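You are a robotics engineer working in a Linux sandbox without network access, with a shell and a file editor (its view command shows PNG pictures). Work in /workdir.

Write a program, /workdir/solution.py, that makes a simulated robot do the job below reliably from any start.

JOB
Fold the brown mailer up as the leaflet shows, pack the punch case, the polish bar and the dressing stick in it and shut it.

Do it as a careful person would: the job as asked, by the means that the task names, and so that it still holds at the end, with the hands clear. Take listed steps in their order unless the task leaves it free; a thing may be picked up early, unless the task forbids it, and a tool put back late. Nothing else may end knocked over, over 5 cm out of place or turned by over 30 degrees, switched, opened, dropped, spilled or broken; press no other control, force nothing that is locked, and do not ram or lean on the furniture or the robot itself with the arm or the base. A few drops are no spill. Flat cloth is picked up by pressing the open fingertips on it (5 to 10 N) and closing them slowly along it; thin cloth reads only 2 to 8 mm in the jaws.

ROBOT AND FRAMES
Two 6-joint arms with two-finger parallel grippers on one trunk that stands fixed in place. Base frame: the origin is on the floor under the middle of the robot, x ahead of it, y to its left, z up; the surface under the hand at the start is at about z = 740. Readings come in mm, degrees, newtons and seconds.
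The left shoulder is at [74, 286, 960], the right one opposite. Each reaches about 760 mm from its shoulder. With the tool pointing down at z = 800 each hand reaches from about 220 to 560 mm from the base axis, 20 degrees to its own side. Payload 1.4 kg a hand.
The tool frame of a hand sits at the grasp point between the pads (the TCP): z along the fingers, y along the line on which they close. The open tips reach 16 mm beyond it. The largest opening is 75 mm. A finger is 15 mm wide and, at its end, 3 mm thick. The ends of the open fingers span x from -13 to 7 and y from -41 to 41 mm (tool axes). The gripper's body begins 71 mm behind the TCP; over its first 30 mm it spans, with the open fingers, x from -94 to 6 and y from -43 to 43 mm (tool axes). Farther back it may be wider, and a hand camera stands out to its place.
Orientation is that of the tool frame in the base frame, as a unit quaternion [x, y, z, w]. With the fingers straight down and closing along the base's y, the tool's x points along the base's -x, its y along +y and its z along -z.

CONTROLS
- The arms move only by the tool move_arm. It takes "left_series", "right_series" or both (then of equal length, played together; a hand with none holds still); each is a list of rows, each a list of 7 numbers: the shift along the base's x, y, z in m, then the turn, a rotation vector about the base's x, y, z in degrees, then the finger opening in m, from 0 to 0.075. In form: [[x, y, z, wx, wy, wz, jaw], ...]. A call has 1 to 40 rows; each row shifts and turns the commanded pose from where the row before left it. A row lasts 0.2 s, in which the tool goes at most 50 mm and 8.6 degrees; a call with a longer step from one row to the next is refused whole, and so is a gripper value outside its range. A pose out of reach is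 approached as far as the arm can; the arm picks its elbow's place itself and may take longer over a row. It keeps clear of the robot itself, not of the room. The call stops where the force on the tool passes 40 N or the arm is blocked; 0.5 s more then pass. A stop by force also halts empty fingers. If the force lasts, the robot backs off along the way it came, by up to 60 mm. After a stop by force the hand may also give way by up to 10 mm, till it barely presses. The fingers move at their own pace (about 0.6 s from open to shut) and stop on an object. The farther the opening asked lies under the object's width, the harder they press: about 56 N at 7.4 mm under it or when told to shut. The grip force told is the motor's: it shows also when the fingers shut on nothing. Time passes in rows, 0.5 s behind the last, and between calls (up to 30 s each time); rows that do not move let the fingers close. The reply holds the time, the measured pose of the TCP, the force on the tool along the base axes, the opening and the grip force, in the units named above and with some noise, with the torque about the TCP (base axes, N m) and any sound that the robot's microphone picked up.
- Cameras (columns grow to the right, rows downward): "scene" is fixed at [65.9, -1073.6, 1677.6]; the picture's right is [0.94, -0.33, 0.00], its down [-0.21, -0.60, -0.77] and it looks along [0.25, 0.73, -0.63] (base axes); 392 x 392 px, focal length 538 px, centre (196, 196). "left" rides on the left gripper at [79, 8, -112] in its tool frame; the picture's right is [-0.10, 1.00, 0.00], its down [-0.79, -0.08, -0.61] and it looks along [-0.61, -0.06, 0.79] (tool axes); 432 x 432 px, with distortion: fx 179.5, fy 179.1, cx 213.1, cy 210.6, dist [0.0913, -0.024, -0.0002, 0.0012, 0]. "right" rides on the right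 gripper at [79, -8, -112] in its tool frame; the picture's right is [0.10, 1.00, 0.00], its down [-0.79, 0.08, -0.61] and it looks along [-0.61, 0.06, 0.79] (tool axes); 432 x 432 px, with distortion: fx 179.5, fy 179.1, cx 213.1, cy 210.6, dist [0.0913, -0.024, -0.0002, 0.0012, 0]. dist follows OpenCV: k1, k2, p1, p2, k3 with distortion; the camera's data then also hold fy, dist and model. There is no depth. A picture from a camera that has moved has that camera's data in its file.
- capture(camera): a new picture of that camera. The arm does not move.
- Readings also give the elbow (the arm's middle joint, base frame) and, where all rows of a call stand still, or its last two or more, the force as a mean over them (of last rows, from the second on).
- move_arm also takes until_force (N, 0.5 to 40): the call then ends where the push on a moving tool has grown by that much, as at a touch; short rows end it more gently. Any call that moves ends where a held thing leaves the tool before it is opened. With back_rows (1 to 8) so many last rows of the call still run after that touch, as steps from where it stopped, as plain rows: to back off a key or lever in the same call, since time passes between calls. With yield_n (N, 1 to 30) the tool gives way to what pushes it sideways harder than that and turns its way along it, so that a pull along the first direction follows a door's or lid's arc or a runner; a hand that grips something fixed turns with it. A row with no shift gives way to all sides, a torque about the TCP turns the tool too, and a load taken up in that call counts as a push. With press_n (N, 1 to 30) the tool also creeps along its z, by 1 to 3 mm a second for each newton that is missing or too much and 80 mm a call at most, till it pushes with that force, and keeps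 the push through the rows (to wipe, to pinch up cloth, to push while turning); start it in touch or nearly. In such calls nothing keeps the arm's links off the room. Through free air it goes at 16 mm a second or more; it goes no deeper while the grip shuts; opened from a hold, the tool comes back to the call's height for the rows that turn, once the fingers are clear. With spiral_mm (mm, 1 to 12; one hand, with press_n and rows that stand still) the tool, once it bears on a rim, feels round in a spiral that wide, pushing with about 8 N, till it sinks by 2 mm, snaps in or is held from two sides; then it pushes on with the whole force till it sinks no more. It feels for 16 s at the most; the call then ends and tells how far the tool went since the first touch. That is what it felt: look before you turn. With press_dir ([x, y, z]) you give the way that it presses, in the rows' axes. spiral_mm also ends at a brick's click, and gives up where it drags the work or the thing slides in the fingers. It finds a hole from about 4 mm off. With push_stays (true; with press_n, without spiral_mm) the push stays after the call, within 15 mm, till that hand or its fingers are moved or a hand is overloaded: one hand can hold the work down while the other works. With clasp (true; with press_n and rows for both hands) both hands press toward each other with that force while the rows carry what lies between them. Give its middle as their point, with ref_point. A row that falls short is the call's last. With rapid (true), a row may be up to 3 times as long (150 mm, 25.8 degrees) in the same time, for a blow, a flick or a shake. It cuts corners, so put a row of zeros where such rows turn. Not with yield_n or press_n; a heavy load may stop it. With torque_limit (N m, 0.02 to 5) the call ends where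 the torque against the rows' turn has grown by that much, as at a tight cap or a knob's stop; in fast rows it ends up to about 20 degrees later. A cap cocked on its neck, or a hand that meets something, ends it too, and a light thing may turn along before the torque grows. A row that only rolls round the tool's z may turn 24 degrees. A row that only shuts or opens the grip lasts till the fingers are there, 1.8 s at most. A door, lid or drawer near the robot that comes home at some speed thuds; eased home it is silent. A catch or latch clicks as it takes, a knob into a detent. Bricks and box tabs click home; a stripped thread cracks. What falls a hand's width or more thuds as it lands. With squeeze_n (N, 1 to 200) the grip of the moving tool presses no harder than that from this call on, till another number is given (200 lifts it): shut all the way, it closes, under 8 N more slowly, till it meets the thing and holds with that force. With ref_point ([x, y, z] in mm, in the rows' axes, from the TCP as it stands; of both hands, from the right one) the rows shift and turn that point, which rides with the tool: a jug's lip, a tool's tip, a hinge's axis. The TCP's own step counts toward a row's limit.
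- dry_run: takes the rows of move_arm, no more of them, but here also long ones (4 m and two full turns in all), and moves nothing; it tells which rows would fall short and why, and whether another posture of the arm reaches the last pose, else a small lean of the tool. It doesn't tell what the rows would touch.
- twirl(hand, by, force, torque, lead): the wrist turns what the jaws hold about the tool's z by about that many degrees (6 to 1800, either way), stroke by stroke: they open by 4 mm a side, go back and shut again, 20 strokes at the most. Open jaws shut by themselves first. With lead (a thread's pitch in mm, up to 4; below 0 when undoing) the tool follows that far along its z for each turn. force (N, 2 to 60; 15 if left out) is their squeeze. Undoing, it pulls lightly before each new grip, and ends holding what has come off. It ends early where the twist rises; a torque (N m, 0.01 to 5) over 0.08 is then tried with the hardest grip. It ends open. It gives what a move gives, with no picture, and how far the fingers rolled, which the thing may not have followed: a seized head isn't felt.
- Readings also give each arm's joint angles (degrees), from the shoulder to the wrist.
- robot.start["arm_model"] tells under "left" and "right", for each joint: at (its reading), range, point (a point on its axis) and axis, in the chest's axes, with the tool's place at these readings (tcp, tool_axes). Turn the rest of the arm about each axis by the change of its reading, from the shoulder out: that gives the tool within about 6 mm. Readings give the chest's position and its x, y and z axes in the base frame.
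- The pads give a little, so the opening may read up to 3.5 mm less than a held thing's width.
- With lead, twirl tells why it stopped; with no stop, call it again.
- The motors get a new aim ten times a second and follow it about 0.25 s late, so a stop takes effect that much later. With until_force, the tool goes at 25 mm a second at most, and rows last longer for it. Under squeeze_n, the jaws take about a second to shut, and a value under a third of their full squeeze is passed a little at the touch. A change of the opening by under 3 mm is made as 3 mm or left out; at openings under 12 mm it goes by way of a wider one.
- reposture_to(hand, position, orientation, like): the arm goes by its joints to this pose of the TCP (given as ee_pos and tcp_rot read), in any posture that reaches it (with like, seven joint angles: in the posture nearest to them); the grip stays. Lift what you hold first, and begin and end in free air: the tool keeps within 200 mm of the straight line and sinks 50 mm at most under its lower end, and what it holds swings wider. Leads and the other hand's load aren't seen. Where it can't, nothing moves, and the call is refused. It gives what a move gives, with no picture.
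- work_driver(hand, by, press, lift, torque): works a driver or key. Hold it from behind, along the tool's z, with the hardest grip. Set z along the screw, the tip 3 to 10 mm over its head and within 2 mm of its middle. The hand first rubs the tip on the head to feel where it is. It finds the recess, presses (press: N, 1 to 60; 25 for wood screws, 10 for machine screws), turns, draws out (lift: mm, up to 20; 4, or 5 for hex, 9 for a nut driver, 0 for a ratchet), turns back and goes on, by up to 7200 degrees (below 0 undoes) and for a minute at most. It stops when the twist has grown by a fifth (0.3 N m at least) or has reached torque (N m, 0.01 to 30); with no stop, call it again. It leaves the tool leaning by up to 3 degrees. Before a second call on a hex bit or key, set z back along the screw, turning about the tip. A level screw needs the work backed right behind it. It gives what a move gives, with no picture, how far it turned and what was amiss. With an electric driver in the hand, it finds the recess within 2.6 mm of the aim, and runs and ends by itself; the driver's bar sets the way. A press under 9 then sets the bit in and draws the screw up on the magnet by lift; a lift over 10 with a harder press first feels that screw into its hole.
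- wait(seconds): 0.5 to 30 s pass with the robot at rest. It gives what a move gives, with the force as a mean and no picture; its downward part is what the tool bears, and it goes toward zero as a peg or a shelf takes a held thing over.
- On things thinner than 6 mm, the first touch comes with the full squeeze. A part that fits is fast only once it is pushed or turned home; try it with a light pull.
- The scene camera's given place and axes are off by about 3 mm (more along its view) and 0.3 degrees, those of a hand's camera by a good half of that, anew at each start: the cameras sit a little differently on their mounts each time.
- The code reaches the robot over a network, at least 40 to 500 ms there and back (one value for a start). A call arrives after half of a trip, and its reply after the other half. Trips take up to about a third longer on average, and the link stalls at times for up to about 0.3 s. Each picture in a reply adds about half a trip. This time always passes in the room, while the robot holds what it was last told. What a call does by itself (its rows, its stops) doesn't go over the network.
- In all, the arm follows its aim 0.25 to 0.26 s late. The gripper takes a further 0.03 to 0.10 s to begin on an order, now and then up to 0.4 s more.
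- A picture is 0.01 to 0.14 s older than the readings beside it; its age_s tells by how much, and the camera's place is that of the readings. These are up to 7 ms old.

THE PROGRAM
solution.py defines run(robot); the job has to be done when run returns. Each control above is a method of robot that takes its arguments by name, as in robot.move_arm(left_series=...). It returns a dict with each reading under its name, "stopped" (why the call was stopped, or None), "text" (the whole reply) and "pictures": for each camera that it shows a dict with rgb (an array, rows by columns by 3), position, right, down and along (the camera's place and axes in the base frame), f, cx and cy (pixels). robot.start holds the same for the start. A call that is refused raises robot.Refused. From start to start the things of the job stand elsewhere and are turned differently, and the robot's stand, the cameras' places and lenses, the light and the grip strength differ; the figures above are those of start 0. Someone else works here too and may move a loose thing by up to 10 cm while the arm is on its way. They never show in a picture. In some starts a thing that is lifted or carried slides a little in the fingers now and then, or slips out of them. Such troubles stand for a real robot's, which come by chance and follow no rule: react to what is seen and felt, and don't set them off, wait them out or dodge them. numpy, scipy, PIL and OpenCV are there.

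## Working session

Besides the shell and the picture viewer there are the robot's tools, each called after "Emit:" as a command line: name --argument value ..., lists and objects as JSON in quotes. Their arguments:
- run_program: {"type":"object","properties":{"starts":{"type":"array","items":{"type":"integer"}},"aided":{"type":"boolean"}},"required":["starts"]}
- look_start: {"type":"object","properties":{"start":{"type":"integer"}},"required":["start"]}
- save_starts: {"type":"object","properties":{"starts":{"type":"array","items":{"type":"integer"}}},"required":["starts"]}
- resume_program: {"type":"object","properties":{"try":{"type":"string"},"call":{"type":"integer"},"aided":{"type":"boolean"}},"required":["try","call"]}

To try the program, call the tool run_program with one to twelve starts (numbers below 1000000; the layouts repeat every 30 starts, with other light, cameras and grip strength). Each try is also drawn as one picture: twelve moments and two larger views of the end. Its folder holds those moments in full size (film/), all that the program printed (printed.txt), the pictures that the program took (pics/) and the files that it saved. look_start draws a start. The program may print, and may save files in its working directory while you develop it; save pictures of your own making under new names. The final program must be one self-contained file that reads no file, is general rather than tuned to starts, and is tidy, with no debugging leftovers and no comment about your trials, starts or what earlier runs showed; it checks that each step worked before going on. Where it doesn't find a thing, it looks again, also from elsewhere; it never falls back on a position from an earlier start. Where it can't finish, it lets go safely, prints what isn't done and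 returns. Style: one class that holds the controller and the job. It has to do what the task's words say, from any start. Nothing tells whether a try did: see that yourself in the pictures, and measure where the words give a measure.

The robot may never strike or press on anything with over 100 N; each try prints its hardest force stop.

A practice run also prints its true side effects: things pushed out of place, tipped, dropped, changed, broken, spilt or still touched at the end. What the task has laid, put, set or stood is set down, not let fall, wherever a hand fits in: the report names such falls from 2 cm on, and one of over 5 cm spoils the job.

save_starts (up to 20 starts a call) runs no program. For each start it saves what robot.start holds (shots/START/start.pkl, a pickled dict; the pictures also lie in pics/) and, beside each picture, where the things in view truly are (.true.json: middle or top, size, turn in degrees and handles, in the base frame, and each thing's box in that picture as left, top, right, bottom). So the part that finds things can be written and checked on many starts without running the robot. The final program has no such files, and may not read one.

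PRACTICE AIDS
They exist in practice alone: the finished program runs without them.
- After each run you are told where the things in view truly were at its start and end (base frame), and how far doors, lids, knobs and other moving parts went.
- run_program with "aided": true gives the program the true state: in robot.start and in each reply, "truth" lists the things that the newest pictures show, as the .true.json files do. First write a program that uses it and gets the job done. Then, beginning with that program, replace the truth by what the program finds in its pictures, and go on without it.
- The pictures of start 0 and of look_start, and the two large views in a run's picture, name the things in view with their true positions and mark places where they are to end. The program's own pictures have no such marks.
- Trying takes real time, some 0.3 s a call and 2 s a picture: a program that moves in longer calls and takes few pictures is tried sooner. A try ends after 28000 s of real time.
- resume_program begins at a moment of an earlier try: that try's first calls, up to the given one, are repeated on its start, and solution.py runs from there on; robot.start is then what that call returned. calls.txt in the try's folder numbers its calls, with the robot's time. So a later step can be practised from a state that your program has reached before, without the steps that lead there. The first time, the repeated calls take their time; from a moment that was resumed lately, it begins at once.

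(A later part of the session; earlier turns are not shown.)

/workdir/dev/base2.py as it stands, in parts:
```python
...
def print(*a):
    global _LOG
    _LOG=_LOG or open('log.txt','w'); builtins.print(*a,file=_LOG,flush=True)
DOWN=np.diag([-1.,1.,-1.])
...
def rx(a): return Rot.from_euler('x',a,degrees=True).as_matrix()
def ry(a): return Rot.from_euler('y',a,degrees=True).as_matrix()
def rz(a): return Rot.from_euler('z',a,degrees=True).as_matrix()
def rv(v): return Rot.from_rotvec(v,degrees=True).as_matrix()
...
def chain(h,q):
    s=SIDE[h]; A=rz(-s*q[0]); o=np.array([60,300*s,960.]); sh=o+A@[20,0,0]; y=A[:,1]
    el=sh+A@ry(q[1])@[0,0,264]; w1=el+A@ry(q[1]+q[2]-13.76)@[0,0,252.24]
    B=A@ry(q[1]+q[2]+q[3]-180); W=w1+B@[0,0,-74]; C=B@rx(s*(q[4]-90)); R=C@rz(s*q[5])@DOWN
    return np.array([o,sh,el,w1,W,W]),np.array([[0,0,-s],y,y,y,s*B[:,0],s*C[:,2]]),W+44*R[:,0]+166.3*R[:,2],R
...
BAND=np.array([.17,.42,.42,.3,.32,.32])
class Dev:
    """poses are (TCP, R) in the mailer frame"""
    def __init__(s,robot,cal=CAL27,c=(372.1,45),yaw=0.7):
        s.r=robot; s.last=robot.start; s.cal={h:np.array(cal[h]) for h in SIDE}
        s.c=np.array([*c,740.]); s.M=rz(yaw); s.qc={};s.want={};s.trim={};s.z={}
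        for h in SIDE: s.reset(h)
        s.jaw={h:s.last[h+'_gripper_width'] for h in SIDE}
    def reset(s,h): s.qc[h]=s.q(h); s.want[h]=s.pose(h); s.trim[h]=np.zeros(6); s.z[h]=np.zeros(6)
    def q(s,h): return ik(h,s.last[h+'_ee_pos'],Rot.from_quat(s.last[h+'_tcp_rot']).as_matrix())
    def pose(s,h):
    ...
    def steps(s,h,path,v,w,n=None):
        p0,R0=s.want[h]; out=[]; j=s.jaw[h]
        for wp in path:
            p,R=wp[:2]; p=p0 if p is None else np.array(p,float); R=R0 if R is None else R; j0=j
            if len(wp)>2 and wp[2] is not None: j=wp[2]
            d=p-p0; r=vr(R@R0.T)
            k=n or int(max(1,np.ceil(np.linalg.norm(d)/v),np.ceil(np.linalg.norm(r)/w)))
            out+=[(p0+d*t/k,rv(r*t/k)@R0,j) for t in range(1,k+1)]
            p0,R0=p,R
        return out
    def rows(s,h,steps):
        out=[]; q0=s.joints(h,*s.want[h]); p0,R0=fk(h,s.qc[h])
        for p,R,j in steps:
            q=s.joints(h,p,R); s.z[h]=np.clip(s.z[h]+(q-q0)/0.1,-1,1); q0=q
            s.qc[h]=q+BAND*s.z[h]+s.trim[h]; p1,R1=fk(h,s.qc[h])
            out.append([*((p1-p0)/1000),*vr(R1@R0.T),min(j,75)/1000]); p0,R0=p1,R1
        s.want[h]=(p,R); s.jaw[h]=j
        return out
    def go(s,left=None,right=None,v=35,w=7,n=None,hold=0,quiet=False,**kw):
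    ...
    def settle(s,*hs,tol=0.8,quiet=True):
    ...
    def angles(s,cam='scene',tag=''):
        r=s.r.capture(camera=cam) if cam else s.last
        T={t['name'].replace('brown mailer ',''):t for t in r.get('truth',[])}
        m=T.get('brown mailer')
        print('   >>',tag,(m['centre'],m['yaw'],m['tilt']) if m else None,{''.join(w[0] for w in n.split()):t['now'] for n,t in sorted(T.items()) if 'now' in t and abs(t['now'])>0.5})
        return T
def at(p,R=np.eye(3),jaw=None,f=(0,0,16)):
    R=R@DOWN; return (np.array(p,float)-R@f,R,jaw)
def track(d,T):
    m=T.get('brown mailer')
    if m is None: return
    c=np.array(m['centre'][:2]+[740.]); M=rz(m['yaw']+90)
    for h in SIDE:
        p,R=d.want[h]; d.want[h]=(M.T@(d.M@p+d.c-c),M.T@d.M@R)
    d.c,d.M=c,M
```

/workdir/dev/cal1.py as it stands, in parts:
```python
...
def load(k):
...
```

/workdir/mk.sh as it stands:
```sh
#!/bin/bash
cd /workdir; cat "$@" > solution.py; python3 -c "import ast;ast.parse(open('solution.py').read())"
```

```bash
cd /workdir && grep -v settled $(ls -d runs/* | tail -1)/log.txt | cut -c1-250
```

```text
t13.8 r tip[-96.7 -33.7  -0.8] err[-0.2 -0.7  7.7] [ 0.  -0.1 -0.3] F[0.4, 1.1, 5.6] jaw 75.1 
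t16.1 r tip[-97.9 -34.1  -1. ] err[-1.4 -1.   7.5] [-0.1 -0.  -0.4] F[-0.8, 1.6, 6.4] jaw 59.8 
t17.8 r tip[-96.3 -34.3  10.6] err[-1.6 -1.3  6. ] [-0.3  0.1 -0.2] F[-6.5, -5.9, 3.3] jaw 58.8 
   >> (0, -2.3, 5, 8, -59) ([378.0, 46.0, 742.0], -89.0, 0) {}
   >>  ([377.0, 46.0, 742.0], -89.0, 0) {}
t32.5 r tip[-97.2 -32.2  -0.7] err[-0.7  0.7  7.8] [ 0.2  0.  -0.3] F[0.0, -1.6, 4.1] jaw 74.8 
t34.8 r tip[-98.4 -32.   -0.7] err[-1.8  0.9  7.8] [ 0.2  0.3 -0.4] F[-2.4, -2.1, 3.9] jaw 61.5 
t36.4 r tip[-97.1 -32.8  11.4] err[-2.4  0.1  6.8] [-0.1  0.3 -0.4] F[-4.6, -3.6, 1.9] jaw 60.9 
   >> (0, -2.3, 10, 8, -59) ([382.0, 46.0, 742.0], -89.0, 0) {}
   >>  ([381.0, 46.0, 742.0], -89.0, 0) {}
t51.3 r tip[-95.6 -33.1   2.2] err[-0.2  0.  15.5] [-0.5  0.   0.2] F[-2.5, -4.2, 8.4] jaw 74.8 
t53.4 r tip[-99.2 -33.7   1.5] err[-3.5 -0.4 14.8] [-0.9  0.7  0.2] F[-0.5, -0.1, 8.8] jaw 59.8 
t55.1 r tip[-98.1 -34.1  11.1] err[-4.2 -1.  10.4] [-0.7  0.9 -0.4] F[-5.8, -5.8, 3.2] jaw 59.8 
   >> (0, -3.5, 10, 12, -58) ([383.0, 46.0, 742.0], -89.0, 0) {}
   >>  ([381.0, 47.0, 742.0], -89.0, 0) {}
t66.3 r tip[-94.8 -32.3   1.9] err[ 0.7  0.7 19.1] [0.1 0.1 0.1] F[-2.0, -2.6, 11.3] jaw 75.1 
t68.6 r tip[-100.   -32.6    0.8] err[-4.2  0.4 18.1] [-0.   1.5  0. ] F[-0.8, -0.8, 10.3] jaw 60.2 
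t70.4 r tip[-98.8 -32.5  10.5] err[-4.9  0.5 13.9] [-0.1  1.1 -0.2] F[-6.4, -6.6, 6.7] jaw 59.8 
   >> (0, -3.5, 16, 16, -58) ([382.0, 47.0, 742.0], -89.0, 0) {}
   >>  ([381.0, 47.0, 742.0], -89.0, 0) {}
t83.1 r tip[-95.4 -32.6   1.9] err[ 0.2  0.8 12.8] [0.4 0.1 0.1] F[-1.4, -3.3, 11.4] jaw 75.1 
t85.2 r tip[-99.1 -32.5   1. ] err[-3.2  0.8 11.9] [0.4 1.  0.2] F[-2.0, -2.8, 11.2] jaw 61.5 
t87.0 r tip[-87.2 -25.9  12. ] err[5.4 7.2 9.1] [ 1.5 -1.2 -0. ] F[-4.9, -2.9, 4.1] jaw 60.9 
   >> (20, -3.5, 10, 12, -58) ([395.0, 54.0, 741.0], -89.0, 0) {}
   >>  ([395.0, 54.0, 742.0], -89.0, 0) {}
t102.6 r tip[-97.  -34.6   1.4] err[-1.3 -1.3 16.3] [0.5 0.5 0.2] F[-1.7, -4.1, 13.0] jaw 74.8 
t105.1 r tip[-99.  -33.4   0.9] err[-3.1 -0.1 15.7] [0.6 1.2 0.2] F[-4.2, -4.5, 12.5] jaw 61.5 
t106.9 r tip[-84.2 -25.9  11.6] err[ 8.3  7.  12.6] [ 2.  -1.6 -0.2] F[-3.4, -2.0, 4.6] jaw 60.5 
   >> (20, -3.5, 16, 16, -58) ([412.0, 63.0, 741.0], -90.0, 0) {}
   >>  ([410.0, 63.0, 742.0], -90.0, 0) {}
t122.4 r tip[-96.3 -33.6   0.8] err[-0.8 -0.4 12.9] [-0.1  0.1 -0.2] F[-1.0, -2.7, 8.6] jaw 75.1 
t124.6 r tip[-94.8 -27.7   0.5] err[ 0.6  5.1 12.5] [ 1.4 -0.1 -0.1] F[-1.2, -1.7, 8.5] jaw 60.5 
t126.3 r tip[-93.3 -26.7  11.6] err[-0.1  6.   9.8] [ 1.4 -0.5  0.2] F[-3.9, -3.6, 3.7] jaw 60.5 
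   >> (10, -3.5, 10, 12, -58) ([418.0, 63.0, 742.0], -89.0, 0) {}
   >>  ([418.0, 63.0, 742.0], -89.0, 0) {}
t139.1 r tip[-94.7 -47.7   3.4] err[ 0.8  1.2 15.2] [ 0.2 -0.1 -0. ] F[0.9, 2.2, 7.0] jaw 74.5 
t141.3 r tip[-98.2 -48.7   2.7] err[-2.5  0.2 14.5] [ 0.   0.6 -0.4] F[0.0, 0.3, 6.9] jaw 59.5 
t142.9 r tip[-96.9 -49.   12.2] err[-3.6 -0.  10. ] [-0.6  0.6 -0. ] F[-8.0, -8.9, 3.6] jaw 59.5 
   >> (-10, -3.5, 10, 12, -58) ([420.0, 63.0, 742.0], -89.0, 0) {}
   >>  ([419.0, 63.0, 742.0], -89.0, 0) {}
t156.8 r tip[-96.6 -33.7  -0.3] err[-1.  -0.7 11.3] [-0.   0.2 -0.3] F[-0.6, 1.3, 6.7] jaw 74.5 
t159.1 r tip[-97.6 -33.4  -0.7] err[-2.1 -0.3 10.9] [-0.3 -0.2 -0.3] F[-0.6, 0.9, 7.4] jaw 60.5 
t160.6 r tip[-97.  -34.   10.5] err[-3.3 -0.9  9.9] [-0.4  0.3 -0. ] F[-6.5, -6.6, 4.4] jaw 59.8 
   >> (0, -1, 10, 12, -58) ([424.0, 64.0, 742.0], -89.0, 0) {}
   >>  ([423.0, 64.0, 742.0], -89.0, 0) {}
t174.1 r tip[-94.3 -34.    3.5] err[ 1.  -1.  17.7] [ 0.1 -0.2 -0.3] F[0.7, 1.0, 8.3] jaw 74.8 
t176.5 r tip[-97.7 -34.2   2.2] err[-2.2 -1.2 16.4] [-0.1  0.7 -0.3] F[-2.1, -1.6, 7.6] jaw 60.9 
t178.2 r tip[-97.1 -34.7  11. ] err[-3.2 -1.6 10.3] [-0.7  0.8 -0.2] F[-9.3, -7.5, 3.9] jaw 60.5 
   >> (0, -5, 10, 12, -58) ([425.0, 64.0, 742.0], -89.0, 0) {}
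   >>  ([424.0, 64.0, 742.0], -89.0, 0) {}
t193.9 r tip[-96.4 -30.1   5.4] err[-0.5  3.8 14.4] [1.7 0.7 0.2] F[-1.2, -5.2, 12.0] jaw 74.8 
t196.0 r tip[-100.1  -29.1    4.4] err[-4.   4.7 13.4] [2.  1.9 0.3] F[-2.3, -3.8, 9.8] jaw 60.5 
t197.6 r tip[-93.5 -28.4  14.5] err[-0.9  5.5  9.8] [1.9 0.3 0.6] F[-5.0, -2.9, 4.0] jaw 60.2 
   >> (35, -3.5, 10, 12, -58) ([428.0, 69.0, 741.0], -90.0, 0) {}
   >>  ([427.0, 69.0, 742.0], -90.0, 0) {}
```

```bash
cd /workdir && cat > dev/e9.py <<'EOF'
def run(robot):
    d=Dev(robot); log=[]; rng=np.random.default_rng(0)
    d.go(left=at([-40,300,200]),quiet=True); h='right'
    for p,R in [([0,-40],rz(90)),([0,-60],rx(30)),([20,-20],ry(-20)@rz(45)),([100,-40],ry(-30)@rx(10))]:
        d.go(right=at([*p,40],R,75),quiet=True)
        for dz in (10,-10,-25,-35):
            for k in range(3):
                d.go(right=at([p[0]+rng.normal()*5,p[1]+rng.normal()*5,dz],rv(rng.normal(size=3)*2.5)@R),v=10,hold=2,quiet=True)
                log.append((d.qc[h].copy(),d.q(h),d.last[h+'_force'],d.last[h+'_moment']))
        d.go(right=at([*p,60],R),quiet=True)
    pickle.dump(log,open('log.pkl','wb'))
EOF
./mk.sh dev/base2.py dev/e9.py
```

```text
(no output)
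```

Emit:
run_program --starts '[27]'

```text
start 27: the program ran to its end; ended at 101 s after 57 calls; force stops 0; side effects: none; picture: runs/018_start27/film.png
truly, at the start (base frame, mm): brown mailer middle [372.0, 45.0, 741.0], turned -89.0 degrees; punch case middle [620.0, 321.0, 748.0], turned 93.0 degrees; brown mailer inside top [376.0, 45.0, 743.0], turned -89.0 degrees; polish bar middle [560.0, -230.0, 748.0], turned 149.0 degrees; dressing stick middle [361.0, -315.0, 748.0], turned -6.0 degrees; brown mailer right inner wall middle [376.0, -169.0, 741.0], turned to 0.0 degrees (shut 90.0, open 0.0); brown mailer right wall top middle [375.0, -130.0, 741.0], turned to 0.0 degrees (shut 90.0, open 0.0); brown mailer right outer wall middle [375.0, -90.0, 741.0], turned to -0.0 degrees (shut 90.0, open 0.0); brown mailer left front ear middle [276.0, 165.0, 741.0], turned to -0.0 degrees (shut 90.0, open 0.0); brown mailer left outer wall middle [370.0, 180.0, 741.0], turned to -0.0 degrees (shut 90.0, open 0.0); brown mailer right back ear middle [469.0, -75.0, 741.0], turned to 0.0 degrees (shut 90.0, open 0.0); brown mailer front wall middle [277.0, 43.0, 741.0], turned to -0.0 degrees (shut 90.0, open 0.0); brown mailer right front ear middle [280.0, -78.0, 741.0], turned to -0.0 degrees (shut 90.0, open 0.0); brown mailer left wall top middle [370.0, 220.0, 741.0], turned to 0.0 degrees (shut 90.0, open 0.0); brown mailer left inner wall middle [369.0, 259.0, 741.0], turned to 0.0 degrees (shut 90.0, open 0.0); brown mailer left back ear middle [465.0, 168.0, 741.0], turned to 0.0 degrees (shut 90.0, open 0.0)
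truly, at the end (base frame, mm): brown mailer middle [403.0, 67.0, 742.0], turned -86.0 degrees; punch case middle [620.0, 321.0, 748.0], turned 93.0 degrees; brown mailer inside top [407.0, 67.0, 743.0], turned -86.0 degrees; polish bar middle [560.0, -230.0, 748.0], turned 149.0 degrees; dressing stick middle [361.0, -315.0, 748.0], turned -6.0 degrees; brown mailer right back ear middle [505.0, -48.0, 742.0], turned to 0.2 degrees (shut 90.0, open 0.0); brown mailer back wall middle [498.0, 73.0, 742.0], turned to -0.0 degrees (shut 90.0, open 0.0); brown mailer right outer wall middle [412.0, -68.0, 742.0], turned to 0.0 degrees (shut 90.0, open 0.0); brown mailer right wall top middle [414.0, -108.0, 742.0], turned to -0.0 degrees (shut 90.0, open 0.0); brown mailer right lid wing middle [599.0, -35.0, 742.0], turned to 0.1 degrees (shut 90.0, open 0.0); brown mailer lid middle [592.0, 79.0, 742.0], turned to -0.0 degrees (shut 90.0, open 0.0); brown mailer right inner wall middle [417.0, -147.0, 742.0], turned to -0.0 degrees (shut 90.0, open 0.0); brown mailer right front ear middle [317.0, -61.0, 742.0], turned to 0.0 degrees (shut 90.0, open 0.0); brown mailer front wall middle [308.0, 61.0, 742.0], turned to 0.1 degrees (shut 90.0, open 0.0); brown mailer left back ear middle [489.0, 194.0, 742.0], turned to 0.0 degrees (shut 90.0, open 0.0); brown mailer left outer wall middle [394.0, 201.0, 742.0], turned to 0.0 degrees (shut 90.0, open 0.0)
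truly, parts that move: brown mailer right inner wall turns from 90 (shut) to 0 (open) degrees: 0 at the start, 0 to 0 on the way, -0 at the end; brown mailer right wall top turns from 90 (shut) to 0 (open) degrees: 0 at the start, 0 to 0 on the way, -0 at the end; brown mailer right outer wall turns from 90 (shut) to 0 (open) degrees: -0 at the start, -0 to 0.1 on the way, 0 at the end; brown mailer left front ear turns from 90 (shut) to 0 (open) degrees: -0 at the start, -0 to -0 on the way, 0 at the end; brown mailer left outer wall turns from 90 (shut) to 0 (open) degrees: -0 at the start, -0 to -0 on the way, 0 at the end; brown mailer right back ear turns from 90 (shut) to 0 (open) degrees: 0 at the start, 0 to 0.3 on the way, 0.2 at the end; brown mailer front wall turns from 90 (shut) to 0 (open) degrees: -0 at the start, -0 to 0.1 on the way, 0.1 at the end; brown mailer right front ear turns from 90 (shut) to 0 (open) degrees: -0 at the start, -0 to -0 on the way, 0 at the end
```

```bash
cd /workdir && cat > dev/f2.py <<'EOF'
import builtins,glob
exec(open('dev/base2.py').read()); print=builtins.print
np.set_printoptions(precision=2)
log=pickle.load(open(sorted(glob.glob('runs/*'))[-1]+'/log.pkl','rb')); T=[];D=[]
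for qc,q,F,M in log:
    pts,ax,p,R=chain('right',q); T.append(-(np.cross(ax,(p-pts)/1000)@F+ax@M)); D.append(np.radians(qc-q))
T,D=np.array(T),np.array(D)
for j in range(6):
    A=np.c_[D[:,j],np.ones(len(D))]; x=np.linalg.lstsq(A,T[:,j],rcond=None)[0]; print(j,x,(T[:,j]-A@x).std().round(3),T[:,j].std().round(3))
print(np.c_[np.degrees(D),T][:12])
EOF
python3 dev/f2.py; cat $(ls -d runs/* | tail -1)/log.txt
```

```text
0 [64.82 -0.07] 0.351 0.876
1 [71.52  0.45] 0.825 2.387
2 [77.25 -0.11] 0.67 1.138
3 [10.06  0.09] 0.611 0.802
4 [9.7  0.02] 0.159 0.472
5 [10.44 -0.01] 0.081 0.236
[[-0.31  0.19  0.63 -0.5  -0.41  0.06 -0.09  0.24  0.39  0.25 -0.01  0.06]
 [ 0.45 -0.58  0.32 -0.46  0.54  0.28  0.13  0.49  1.06  0.78 -0.06  0.1 ]
 [ 0.31 -0.05  0.28 -0.09  0.48  0.34  0.34 -0.36 -1.03 -0.9  -0.08 -0.06]
 [-0.42  0.78  0.74 -1.01 -0.88 -0.74 -0.26  2.31  2.21  0.93 -0.04  0.04]
 [ 0.12  1.32  0.26 -2.49 -0.37 -0.34  0.26  0.88 -0.72 -1.19 -0.16 -0.18]
 [-0.24  1.07  0.55 -1.37  1.19  0.22 -0.71  2.36  2.42  1.06  0.23  0.15]
 [-0.4   2.97  1.49 -3.39 -1.29 -0.6  -0.73  3.79  1.01 -0.97 -0.12 -0.15]
 [-0.86  3.04  0.56 -3.54 -1.11 -1.25 -1.03  3.34  0.39 -1.34 -0.07 -0.31]
 [-0.04  2.3   1.02 -4.03 -3.07  0.62 -0.18  4.05  2.16 -0.15 -0.31  0.17]
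 [-0.57  4.12  0.94 -5.88 -3.17 -2.03 -0.81  4.65  0.71 -1.78 -0.3  -0.44]
 [-1.04  3.81  1.44 -4.55 -0.44 -0.26 -0.78  4.74  1.13 -1.43 -0.25 -0.18]
 [ 0.05  3.7   1.62 -5.98  0.88 -0.51  0.26  5.96  3.36 -0.14 -0.01  0.11]]cat: runs/018_start27/log.txt: No such file or directory
```

```bash
cd /workdir
python3 - <<'EOF'
s=open('/workdir/dev/base2.py').read()
s=s.replace("s.trim={};s.z={}","s.trim={};s.z={};s.w={}")
s=s.replace("s.z[h]=np.zeros(6)\n","s.z[h]=np.zeros(6); s.w[h]=np.zeros(6)\n")
s=s.replace("out=[]; j=s.jaw[h]\n        for wp in path:","out=[]; j=s.jaw[h]; w0=s.w[h]\n        for wp in path:")
s=s.replace("""            k=n or int(max(1,np.ceil(np.linalg.norm(d)/v),np.ceil(np.linalg.norm(r)/w)))
            out+=[(p0+d*t/k,rv(r*t/k)@R0,j) for t in range(1,k+1)]
            p0,R0=p,R""","""            w1=wp[3] if len(wp)>3 else w0
            k=n or int(max(1,np.ceil(np.linalg.norm(d)/v+np.linalg.norm(r)/w*0),np.ceil(np.linalg.norm(r)/w+np.linalg.norm((w1-w0)[:3])/5)))
            out+=[(p0+d*t/k,rv(r*t/k)@R0,j,w0+(w1-w0)*t/k) for t in range(1,k+1)]
            p0,R0,w0=p,R,w1""")
s=s.replace("for p,R,j in steps:","for p,R,j,w in steps:")
s=s.replace("s.qc[h]=q+BAND*s.z[h]+s.trim[h]; p1","pts,ax,tcp,_=chain(h,q); tau=np.cross(ax,(tcp-pts)/1000)@s.M@w[:3]+ax@s.M@w[3:]\n            s.qc[h]=q+BAND*s.z[h]+s.trim[h]+np.degrees(tau/KP); p1")
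s=s.replace("s.want[h]=(p,R); s.jaw[h]=j\n","s.want[h]=(p,R); s.jaw[h]=j; s.w[h]=w\n")
s=s.replace("class Dev:","KP=np.array([80,80,80,10,10,10.])\nclass Dev:")
s=s.replace("""def at(p,R=np.eye(3),jaw=None,f=(0,0,16)):
    R=R@DOWN; return (np.array(p,float)-R@f,R,jaw)""","""def at(p,R=np.eye(3),jaw=None,f=(0,0,16),push=(),M=(0,0,0)):
    R=R@DOWN; w=np.r_[0,0,0,M].astype(float)
    for F,pt in push: w+=np.r_[F,np.cross(R@pt/1000,F)]
    return (np.array(p,float)-R@f,R,jaw,w)""")
open('/workdir/dev/base2.py','w').write(s)
EOF
cat > dev/e8.py <<'EOF'
def run(robot):
    d=Dev(robot)
    d.go(left=at([-40,300,200]),quiet=True)
    for tilt,lean,sq,press,x,y in [(0,-2.3,5,20,-60.5,-40),(0,-2.3,8,20,-60.5,-40),(0,-2.3,8,12,-60.5,-40),(0,-2.3,12,26,-60.5,-40),(20,-2.3,6,20,-60.5,-40),(0,-2.3,6,20,-56,0),(30,-2.3,6,20,-55,0),(0,-2.3,6,20,-66,-40)]:
        fx=7 if tilt>0 else -1; F=(fx,-37.5,16); B=rx(tilt)@rz(90)
        P=lambda z,a,j=None,far=0,near=0:at([x,y,z],ry(a)@B,j,F,[([0,0,-far],(fx,-39,16)),([0,0,-near],(fx,39,16))])
        d.go(right=P(25,lean,75),quiet=True); d.go(right=P(8,lean),v=15,quiet=True); d.settle('right')
        d.go(right=[P(1,lean,far=3),P(1,lean,far=press,near=2)],v=5,hold=2)
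        d.go(right=(None,None,60),hold=2,squeeze_n=sq)
        d.go(right=[P(1,b,far=press,near=-b/10) for b in (5,12,18)]); T=d.angles('right',(tilt,lean,sq,press,x,y))
        d.go(right=[P(1,b,far=press,near=-b/10) for b in (12,5,lean)],quiet=True); d.go(right=P(3,lean),quiet=True); d.go(right=P(5,lean,75),hold=2,quiet=True); d.go(right=P(25,lean,75),quiet=True)
        track(d,d.angles('right'))
EOF
./mk.sh dev/base2.py dev/e8.py
```

```text
(no output)
```

Emit:
run_program --starts '[27]' --aided true

```text
start 27: the program ran to its end; ended at 205 s after 117 calls; force stops 1, the hardest at 40 N; side effects: none; picture: runs/019_start27/film.png
truly, at the start (base frame, mm): brown mailer middle [372.0, 45.0, 741.0], turned -89.0 degrees; punch case middle [620.0, 321.0, 748.0], turned 93.0 degrees; brown mailer inside top [376.0, 45.0, 743.0], turned -89.0 degrees; polish bar middle [560.0, -230.0, 748.0], turned 149.0 degrees; dressing stick middle [361.0, -315.0, 748.0], turned -6.0 degrees; brown mailer right inner wall middle [376.0, -169.0, 741.0], turned to 0.0 degrees (shut 90.0, open 0.0); brown mailer right wall top middle [375.0, -130.0, 741.0], turned to 0.0 degrees (shut 90.0, open 0.0); brown mailer right outer wall middle [375.0, -90.0, 741.0], turned to -0.0 degrees (shut 90.0, open 0.0); brown mailer left front ear middle [276.0, 165.0, 741.0], turned to -0.0 degrees (shut 90.0, open 0.0); brown mailer left outer wall middle [370.0, 180.0, 741.0], turned to -0.0 degrees (shut 90.0, open 0.0); brown mailer right back ear middle [469.0, -75.0, 741.0], turned to 0.0 degrees (shut 90.0, open 0.0); brown mailer front wall middle [277.0, 43.0, 741.0], turned to -0.0 degrees (shut 90.0, open 0.0); brown mailer right front ear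 middle [280.0, -78.0, 741.0], turned to -0.0 degrees (shut 90.0, open 0.0); brown mailer left wall top middle [370.0, 220.0, 741.0], turned to 0.0 degrees (shut 90.0, open 0.0); brown mailer left inner wall middle [369.0, 259.0, 741.0], turned to 0.0 degrees (shut 90.0, open 0.0); brown mailer left back ear middle [465.0, 168.0, 741.0], turned to 0.0 degrees (shut 90.0, open 0.0)
truly, at the end (base frame, mm): brown mailer middle [388.0, 48.0, 742.0], turned -89.0 degrees; punch case middle [620.0, 321.0, 748.0], turned 93.0 degrees; brown mailer inside top [392.0, 48.0, 743.0], turned -89.0 degrees; polish bar middle [560.0, -230.0, 748.0], turned 149.0 degrees; dressing stick middle [361.0, -315.0, 748.0], turned -6.0 degrees; brown mailer front wall middle [293.0, 45.0, 746.0], turned to 7.7 degrees (shut 90.0, open 0.0); brown mailer right front ear middle [297.0, -76.0, 746.0], turned to 0.1 degrees (shut 90.0, open 0.0); brown mailer right outer wall middle [391.0, -87.0, 742.0], turned to 0.2 degrees (shut 90.0, open 0.0); brown mailer left front ear middle [291.0, 167.0, 746.0], turned to 0.0 degrees (shut 90.0, open 0.0); brown mailer right wall top middle [392.0, -127.0, 742.0], turned to -0.1 degrees (shut 90.0, open 0.0); brown mailer back wall middle [484.0, 50.0, 742.0], turned to -0.3 degrees (shut 90.0, open 0.0); brown mailer left outer wall middle [385.0, 183.0, 742.0], turned to 0.3 degrees (shut 90.0, open 0.0); brown mailer right inner wall middle [393.0, -166.0, 742.0], turned to -0.1 degrees (shut 90.0, open 0.0); brown mailer right back ear middle [485.0, -72.0, 742.0], turned to 0.1 degrees (shut 90.0, open 0.0); brown mailer left inner wall middle [383.0, 262.0, 742.0], turned to -0.1 degrees (shut 90.0, open 0.0); brown mailer left wall top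 middle [384.0, 222.0, 742.0], turned to -0.1 degrees (shut 90.0, open 0.0)
truly, parts that move: brown mailer right inner wall turns from 90 (shut) to 0 (open) degrees: 0 at the start, -0.1 to 0 on the way, -0.1 at the end; brown mailer right wall top turns from 90 (shut) to 0 (open) degrees: 0 at the start, -0.1 to 0 on the way, -0.1 at the end; brown mailer right outer wall turns from 90 (shut) to 0 (open) degrees: -0 at the start, -0 to 0.8 on the way, 0.2 at the end; brown mailer left front ear turns from 90 (shut) to 0 (open) degrees: -0 at the start, -0 to -0 on the way, 0 at the end; brown mailer left outer wall turns from 90 (shut) to 0 (open) degrees: -0 at the start, -0 to 0.7 on the way, 0.3 at the end; brown mailer right back ear turns from 90 (shut) to 0 (open) degrees: 0 at the start, 0 to 0.1 on the way, 0.1 at the end; brown mailer front wall turns from 90 (shut) to 0 (open) degrees: -0 at the start, -0 to 26.7 on the way, 7.7 at the end; brown mailer right front ear turns from 90 (shut) to 0 (open) degrees: -0 at the start, -0 to 0.1 on the way, 0.1 at the end
```

```bash
cd /workdir && grep -v settled $(ls -d runs/* | tail -1)/log.txt | cut -c1-250
```

```text
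t11.9 r tip[-104.3  -43.7   -3.5] err[-6.  -2.5 -2.9] [-0.7  1.1  0.2] F[0.1, -0.8, 22.2] jaw 75.1 
t18.1 r tip[-103.9  -43.7   -3.5] err[-5.6 -2.5 -2.9] [-0.7  1.1  0.2] F[-0.2, -1.4, 21.5] jaw 72.8 
t20.0 r tip[-95.3 -44.    7.6] err[ 0.7 -2.6 -4.9] [-0.9 -0.5  0.9] F[-2.0, -3.0, 17.1] jaw 59.2 
   >> (0, -2.3, 5, 20, -60.5, -40) ([371.0, 45.0, 742.0], -89.0, 0) {}
   >>  ([370.0, 45.0, 742.0], -89.0, 0) {}
t34.8 r tip[-102.6  -42.5   -3.5] err[-4.3 -1.4 -3. ] [-0.2  1.  -0.3] F[1.3, 1.6, 20.7] jaw 74.5 
t41.0 r tip[-101.5  -42.8   -3.3] err[-3.3 -1.8 -2.8] [ 0.   0.9 -0.3] F[1.6, 1.6, 21.4] jaw 70.0 
t42.9 r tip[-97.6 -42.8   9.8] err[-1.5 -1.5 -2.8] [-1.  -0.   0.2] F[-3.5, -2.5, 15.8] jaw 69.7 
   >> (0, -2.3, 8, 20, -60.5, -40) ([369.0, 45.0, 741.0], -89.0, 0) {'fw': 19.6}
   >>  ([374.0, 46.0, 742.0], -89.0, 0) {'fw': 4.0}
t60.0 r tip[-101.1  -42.4   -2.3] err[-2.8 -1.3 -1.8] [-0.3  1.2  0. ] F[-1.8, -1.0, 15.7] jaw 75.1 
t66.4 r tip[-99.9 -42.4  -2.8] err[-1.7 -1.3 -2.3] [-0.3  0.8  0.1] F[-1.3, -0.8, 15.2] jaw 70.4 
t68.5 r tip[-97.5 -42.5  10.7] err[-1.4 -1.2 -1.9] [-0.9 -0.1  0.5] F[-5.1, -4.9, 9.8] jaw 70.0 
   >> (0, -2.3, 8, 12, -60.5, -40) ([373.0, 46.0, 741.0], -89.0, 0) {'fw': 23.3}
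   !! ['stopped in row 3 (right hand): the held thing left the tool; the commanded pose is now the measured one']
   >>  ([378.0, 46.0, 742.0], -89.0, 0) {'fw': 5.9}
t86.2 r tip[-104.   -45.7   -5.4] err[-5.7 -4.6 -4.9] [-0.6  1.3 -0.3] F[0.2, 0.7, 27.8] jaw 74.8 
t87.6 r tip[-99.8 -44.3  -0.5] err[0. 0. 0.] [0. 0. 0.] F[0.6, 1.9, 1.3] jaw 70.0 
   !! ['stopped in row 1 (right hand): the force on the tool passed its limit at 40 N (the readings are from after the stop); the commande']
t90.5 r tip[-99.5 -43.8   9.9] err[-3.3 -2.4 -2.7] [-1.3  0.   0.5] F[-2.5, -0.5, 25.4] jaw 62.9 
   >> (0, -2.3, 12, 26, -60.5, -40) ([378.0, 46.0, 741.0], -89.0, 0) {'fw': 24.4}
   >>  ([378.0, 46.0, 742.0], -89.0, 0) {'fw': 6.2}
t108.5 r tip[-106.1  -41.6   -2.7] err[-7.6 -7.8 -4.4] [-1.5  1.6 -0.3] F[-1.8, -0.8, 24.0] jaw 74.5 
t114.8 r tip[-106.8  -41.4   -2.9] err[-8.3 -7.6 -4.6] [-1.5  1.6 -0.3] F[-0.6, 0.4, 24.1] jaw 72.1 
t116.7 r tip[-97.6 -38.5  11.4] err[-2.2 -4.6 -3.3] [-1.8 -0.3  0.5] F[-2.3, -1.1, 18.7] jaw 68.7 
   >> (20, -2.3, 6, 20, -60.5, -40) ([377.0, 46.0, 741.0], -89.0, 0) {'fw': 21.2}
   >>  ([382.0, 46.0, 742.0], -89.0, 0) {'fw': 6.6}
t135.1 r tip[-99.7  -3.   -3.9] err[-5.9 -1.9 -3.3] [-0.2  1.1  0.2] F[-0.3, 0.8, 23.7] jaw 74.8 
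t141.4 r tip[-98.3  -2.6  -3.8] err[-4.5 -1.5 -3.3] [-0.3  0.9  0.4] F[-0.3, 0.8, 22.9] jaw 70.0 
t143.8 r tip[-93.1  -2.7   8.3] err[-1.5 -1.4 -4.3] [-0.8 -0.2  0.1] F[-2.9, -2.3, 17.1] jaw 63.6 
   >> (0, -2.3, 6, 20, -56, 0) ([382.0, 47.0, 741.0], -89.0, 0) {'fw': 24.1}
   !! ['stopped in row 5 (right hand): the held thing left the tool; the commanded pose is now the measured one']
   >>  ([385.0, 47.0, 742.0], -89.0, 0) {'fw': 6.8}
t162.6 r tip[-100.8   -3.3   -2.9] err[-7.8 -8.9 -5.6] [-1.9  1.6 -0.1] F[2.0, 1.9, 22.8] jaw 74.8 
t168.8 r tip[-100.3   -3.4   -2.8] err[-7.4 -9.1 -5.5] [-1.5  1.5 -0.3] F[1.5, 1.1, 20.9] jaw 66.6 
t171.2 r tip[-94.3  -1.4  11.5] err[-4.5 -7.  -4.2] [-2.1  0.8  0.2] F[-1.7, -1.2, 17.0] jaw 62.6 
   >> (30, -2.3, 6, 20, -55, 0) ([383.0, 47.0, 741.0], -89.0, 0) {'fw': 26.7}
   !! ['stopped in row 5 (right hand): the held thing left the tool; the commanded pose is now the measured one']
   >>  ([387.0, 47.0, 742.0], -89.0, 0) {'fw': 8.7}
t189.3 r tip[-107.7  -42.7   -3.4] err[-3.9 -1.7 -2.9] [-0.   1.3  0.2] F[-1.0, -0.5, 21.9] jaw 75.1 
t195.6 r tip[-103.9  -42.5   -3.6] err[-0.2 -1.5 -3.1] [0.1 0.7 0.5] F[0.1, 1.3, 22.3] jaw 64.9 
t197.5 r tip[-100.   -42.7    9.9] err[ 1.6 -1.5 -2.6] [-0.6 -0.4  0.7] F[-3.2, -1.7, 16.5] jaw 64.9 
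   >> (0, -2.3, 6, 20, -66, -40) ([386.0, 48.0, 742.0], -89.0, 0) {'fw': 19.5, 'low': 0.6, 'row': 0.7}
   >>  ([388.0, 48.0, 742.0], -89.0, 0) {'fw': 7.7}
```

```bash
cd /workdir
cat > dev/e7.py <<'EOF'
def run(robot):
    d=Dev(robot)
    F=(7,-37.5,16); y=-35; B=rx(20)@rz(90); x=-63
    P=lambda z,a,j=None,far=0,near=0:at([x,y,z],ry(a)@B,j,F,[([0,0,-far],(7,-39,16)),([0,0,-near],(7,39,16))])
    d.go(left=at([-40,300,200]),right=P(60,-2.3,75))
    d.go(right=P(8,-2.3),v=15); d.settle('right')
    d.go(right=[P(1,-2.3,far=3),P(1,-2.3,far=15,near=2)],v=5,hold=2)
    d.go(right=(None,None,50),hold=2,squeeze_n=8); d.angles('right')
    for a in (20,45):
        d.go(right=[P(1,b,far=15,near=-2) for b in (a-15,a-10,a-5,a)]); d.angles('right',a)
    d.go(right=P(3,45,75),hold=3); track(d,d.angles('right'))
    d.go(right=[P(12,b) for b in (30,15,0)]); d.angles('right')
    B=rz(90)
    G=lambda a,r,j=None,off=0,dz=0:at(np.array([-59,y,1.5+dz])+ry(a-90)@[off,0,r],ry(a-90)@B,j)
    d.go(right=G(55,42,75,-12),v=10); track(d,d.angles('right')); d.angles()
    d.go(right=[G(55,36,j,-12*j/75) for j in (60,45,30,15,0)],n=2,squeeze_n=200); d.angles('right')
    for a,b in ((70,40),(90,55),(105,65),(120,80),(135,90)):
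        d.go(right=[G(c,36,dz=-3) for c in (a-12,a-6,a)]); d.angles('right',a)
        d.go(right=[G(c,36,dz=0) for c in np.linspace(a,b,5)]); d.go(right=G(b,36,50),hold=3); track(d,d.angles('right','free'))
        d.go(right=G(b,36,0),hold=3)
    d.go(right=G(90,36,60),hold=3); d.go(right=G(90,120)); d.angles('right'); d.angles()
EOF
./mk.sh dev/base2.py dev/e7.py
```

```text
(no output)
```

Emit:
run_program --starts '[27]' --aided true

```text
start 27: the program crashed; ended at 77 s after 46 calls; force stops 0; side effects: none; picture: runs/020_start27/film.png
truly, at the start (base frame, mm): brown mailer middle [372.0, 45.0, 741.0], turned -89.0 degrees; punch case middle [620.0, 321.0, 748.0], turned 93.0 degrees; brown mailer inside top [376.0, 45.0, 743.0], turned -89.0 degrees; polish bar middle [560.0, -230.0, 748.0], turned 149.0 degrees; dressing stick middle [361.0, -315.0, 748.0], turned -6.0 degrees; brown mailer right inner wall middle [376.0, -169.0, 741.0], turned to 0.0 degrees (shut 90.0, open 0.0); brown mailer right wall top middle [375.0, -130.0, 741.0], turned to 0.0 degrees (shut 90.0, open 0.0); brown mailer right outer wall middle [375.0, -90.0, 741.0], turned to -0.0 degrees (shut 90.0, open 0.0); brown mailer left front ear middle [276.0, 165.0, 741.0], turned to -0.0 degrees (shut 90.0, open 0.0); brown mailer left outer wall middle [370.0, 180.0, 741.0], turned to -0.0 degrees (shut 90.0, open 0.0); brown mailer right back ear middle [469.0, -75.0, 741.0], turned to 0.0 degrees (shut 90.0, open 0.0); brown mailer front wall middle [277.0, 43.0, 741.0], turned to -0.0 degrees (shut 90.0, open 0.0); brown mailer right front ear middle [280.0, -78.0, 741.0], turned to -0.0 degrees (shut 90.0, open 0.0); brown mailer left wall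 top middle [370.0, 220.0, 741.0], turned to 0.0 degrees (shut 90.0, open 0.0); brown mailer left inner wall middle [369.0, 259.0, 741.0], turned to 0.0 degrees (shut 90.0, open 0.0); brown mailer left back ear middle [465.0, 168.0, 741.0], turned to 0.0 degrees (shut 90.0, open 0.0)
truly, at the end (base frame, mm): brown mailer middle [369.0, 45.0, 742.0], turned -89.0 degrees; punch case middle [620.0, 321.0, 748.0], turned 93.0 degrees; brown mailer inside top [373.0, 45.0, 743.0], turned -89.0 degrees; polish bar middle [560.0, -230.0, 748.0], turned 149.0 degrees; dressing stick middle [361.0, -315.0, 748.0], turned -6.0 degrees; brown mailer front wall middle [274.0, 44.0, 742.0], turned to 0.0 degrees (shut 90.0, open 0.0); brown mailer right front ear middle [277.0, -78.0, 742.0], turned to 0.1 degrees (shut 90.0, open 0.0); brown mailer right outer wall middle [371.0, -90.0, 742.0], turned to 0.1 degrees (shut 90.0, open 0.0); brown mailer right wall top middle [371.0, -130.0, 742.0], turned to -0.0 degrees (shut 90.0, open 0.0); brown mailer left front ear middle [273.0, 165.0, 742.0], turned to 0.0 degrees (shut 90.0, open 0.0); brown mailer back wall middle [465.0, 46.0, 742.0], turned to -0.0 degrees (shut 90.0, open 0.0); brown mailer right back ear middle [465.0, -75.0, 742.0], turned to 0.0 degrees (shut 90.0, open 0.0); brown mailer left outer wall middle [367.0, 180.0, 742.0], turned to 0.0 degrees (shut 90.0, open 0.0); brown mailer right inner wall middle [372.0, -169.0, 742.0], turned to -0.0 degrees (shut 90.0, open 0.0); brown mailer left wall top middle [367.0, 220.0, 742.0], turned to -0.0 degrees (shut 90.0, open 0.0); brown mailer left inner wall middle [366.0, 259.0, 742.0], turned to -0.0 degrees (shut 90.0, open 0.0)
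truly, parts that move: brown mailer right inner wall turns from 90 (shut) to 0 (open) degrees: 0 at the start, 0 to 0 on the way, -0 at the end; brown mailer right wall top turns from 90 (shut) to 0 (open) degrees: 0 at the start, 0 to 0 on the way, -0 at the end; brown mailer right outer wall turns from 90 (shut) to 0 (open) degrees: -0 at the start, -0 to 0.2 on the way, 0.1 at the end; brown mailer left front ear turns from 90 (shut) to 0 (open) degrees: -0 at the start, -0 to -0 on the way, 0 at the end; brown mailer left outer wall turns from 90 (shut) to 0 (open) degrees: -0 at the start, -0 to -0 on the way, 0 at the end; brown mailer right back ear turns from 90 (shut) to 0 (open) degrees: 0 at the start, 0 to 0 on the way, 0 at the end; brown mailer front wall turns from 90 (shut) to 0 (open) degrees: -0 at the start, -0 to -0 on the way, 0 at the end; brown mailer right front ear turns from 90 (shut) to 0 (open) degrees: -0 at the start, -0 to 0.1 on the way, 0.1 at the end
Traceback (most recent call last):
  File "solution.py", line 141, in run
    d.go(right=[G(c,36,dz=-3) for c in (a-12,a-6,a)]); d.angles('right',a)
    ~~~~^^^^^^^^^^^^^^^^^^^^^^^^^^^^^^^^^^^^^^^^^^^^^
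  File "solution.py", line 84, in go
    s.last=s.r.move_arm(**{h+'_series':s.rows(h,st[h][i:i+40]) for h in st},**kw)
                                       ~~~~~~^^^^^^^^^^^^^^^^^
  File "solution.py", line 73, in rows
    q=s.joints(h,p,R); s.z[h]=np.clip(s.z[h]+(q-q0)/0.1,-1,1); q0=q
  File "solution.py", line 57, in joints
    if q is None: raise RuntimeError(f'out of reach {h} {p}')
                  ^^^^^^^^^^^^^^^^^^^^^^^^^^^^^^^^^^^^^^^^^^^
RuntimeError: out of reach right [-30.7 -35.   42.1]
```

```bash
cd /workdir && grep -v settled $(ls -d runs/* | tail -1)/log.txt | cut -c1-250
```

```text
t3.5 l tip[-36.9 298.9 201.2] err[ 3.  -1.1  1.2] [ 0.1 -0.4  0.1] F[-1.6, -0.1, 0.3] jaw 75.1 
t3.5 r tip[-101.   -28.3   59.3] err[-0.3  0.2 -1.5] [-0.3  0.3  0.1] F[-2.0, -2.8, 0.8] jaw 75.1 
t5.2 r tip[-101.7  -29.3    6.9] err[-1.  -0.8 -2. ] [-0.4  0.3  0.5] F[0.2, -0.2, 1.8] jaw 75.1 
t12.7 r tip[-106.3  -32.9   -1. ] err[-5.4 -4.3 -2.8] [-0.6  1.3 -0.1] F[-1.4, -0.9, 18.9] jaw 74.8 
t19.1 r tip[-105.2  -32.7   -0.8] err[-4.3 -4.1 -2.6] [-0.4  1.2 -0.1] F[-0.9, 0.3, 19.2] jaw 66.0 
   >>  ([371.0, 45.0, 742.0], -89.0, 0) {}
t21.9 r tip[-97.5 -32.   11. ] err[-0.2 -3.3 -5. ] [-1.2 -0.5  0.1] F[-2.8, -1.1, 7.7] jaw 51.7 
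   >> 20 ([369.0, 45.0, 742.0], -89.0, 0) {}
t24.3 r tip[-87.8 -31.9  19.9] err[-0.1 -3.2 -9. ] [-1.1 -0.9  0.4] F[-4.5, -2.6, 10.1] jaw 51.0 
   >> 45 ([369.0, 45.0, 742.0], -89.0, 0) {}
t26.9 r tip[-89.7 -26.9  35.1] err[-1.7  1.5  3.8] [-0.1  1.  -0.3] F[-0.4, 0.3, -1.5] jaw 75.1 
   >>  ([369.0, 45.0, 742.0], -89.0, 0) {}
t30.2 r tip[-101.5  -28.7   16.3] err[-1.  -0.2  1.9] [-0.1  0.  -0.2] F[2.2, 1.6, -0.3] jaw 75.1 
   >>  ([369.0, 45.0, 742.0], -89.0, 0) {}
t32.8 r tip[-92.9 -34.8  29.7] err[0.  0.1 0.7] [ 0.6  0.1 -0.2] F[0.7, -1.4, 0.9] jaw 75.1 
   >>  ([369.0, 45.0, 742.0], -89.0, 0) {}
   >>  ([369.0, 45.0, 742.0], -89.0, 0) {}
t36.7 r tip[-79.6 -33.2  33.4] err[0.  1.7 2.4] [ 0.6  0.1 -0. ] F[-0.2, -1.5, -0.4] jaw 0.0 
   >>  ([369.0, 45.0, 742.0], -89.0, 0) {}
t38.8 r tip[-71.9 -32.9  34. ] err[-0.6  2.   1.7] [ 0.5 -0.1 -0.1] F[-3.4, -5.9, 0.7] jaw 0.0 
   >> 70 ([369.0, 45.0, 742.0], -89.0, 0) {}
t41.8 r tip[-84.2 -35.6  27.8] err[0. 0. 0.] [0. 0. 0.] F[0.8, 0.2, 1.1] jaw 0.0 
   !! ["right hand out of reach, approached as far as the arm can: row 8 (row 8: the arm would meet the robot's body; short by 3.0 mm and "]
t43.4 r tip[-84.7 -36.6  27.1] err[0. 0. 0.] [0. 0. 0.] F[1.3, 0.2, 0.7] jaw 49.6 
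   !! ["right hand out of reach, approached as far as the arm can: row 1 (row 1: the arm would meet the robot's body; short by 7.0 mm and "]
   >> free ([369.0, 45.0, 742.0], -89.0, 0) {}
t45.6 r tip[-84.4 -36.5  27. ] err[0. 0. 0.] [0. 0. 0.] F[0.1, -0.1, 0.0] jaw 0.0 
   !! ["right hand out of reach, approached as far as the arm can: row 1 (row 1: the arm would meet the robot's body; short by 7.0 mm and "]
t47.9 r tip[-59.8 -36.   33.4] err[-0.8 -1.  -1.1] [ 0.1 -0.2  0.5] F[-2.3, -3.3, 1.4] jaw 0.0 
   >> 90 ([369.0, 45.0, 742.0], -89.0, 0) {}
t51.1 r tip[-80.1 -36.6  28.9] err[-0.5 -1.6 -2.1] [-0.1 -0.1  0.1] F[2.3, 3.0, -1.1] jaw 0.0 
t53.1 r tip[-80.1 -37.1  28.8] err[-0.5 -2.1 -2.2] [-0.1 -0.4  0. ] F[1.7, 0.1, 1.5] jaw 49.6 
   >> free ([369.0, 45.0, 742.0], -89.0, 0) {}
t55.6 r tip[-79.9 -37.8  28.7] err[-0.3 -2.8 -2.3] [-0.3 -0.2 -0. ] F[-0.2, -1.1, 0.6] jaw 0.0 
t58.0 r tip[-49.6 -35.1  33.4] err[ 0.1 -0.2  0.1] [0.2 0.1 0.2] F[-7.8, -6.8, 1.7] jaw 0.0 
   >> 105 ([369.0, 45.0, 742.0], -89.0, 0) {}
t61.2 r tip[-74.  -35.5  32. ] err[ 0.3 -0.5 -2.2] [-0.   0.1 -0.1] F[1.2, 1.9, 0.2] jaw 0.0 
t63.3 r tip[-74.2 -36.3  32.6] err[-0.1 -1.3 -1.5] [ 0.  -0.2  0. ] F[1.1, 0.6, -1.1] jaw 50.0 
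   >> free ([369.0, 45.0, 742.0], -89.0, 0) {}
t66.0 r tip[-74.1 -36.3  32.6] err[ 0.  -1.3 -1.5] [ 0.1 -0.3 -0. ] F[1.1, 1.9, -0.5] jaw 0.0 
t68.7 r tip[-43.1 -34.1  28.2] err[-2.6  0.8 -1.2] [ 0.6 -2.3  0.4] F[-6.2, -3.4, 0.5] jaw 0.0 
   >> 120 ([369.0, 45.0, 742.0], -89.0, 0) {}
t71.9 r tip[-68.  -35.6  35.8] err[-3.3 -0.7 -1.3] [ 0.  -2.   0.1] F[4.5, 3.2, -1.4] jaw 0.0 
t74.0 r tip[-68.7 -36.5  35.6] err[-4.1 -1.6 -1.5] [ 0.3 -2.3  0.2] F[0.6, 1.3, -0.4] jaw 49.6 
   >> free ([369.0, 45.0, 742.0], -89.0, 0) {}
t76.4 r tip[-68.7 -36.5  35.6] err[-4.1 -1.6 -1.5] [ 0.3 -2.3  0.2] F[0.7, 1.0, -0.2] jaw 0.0 
```

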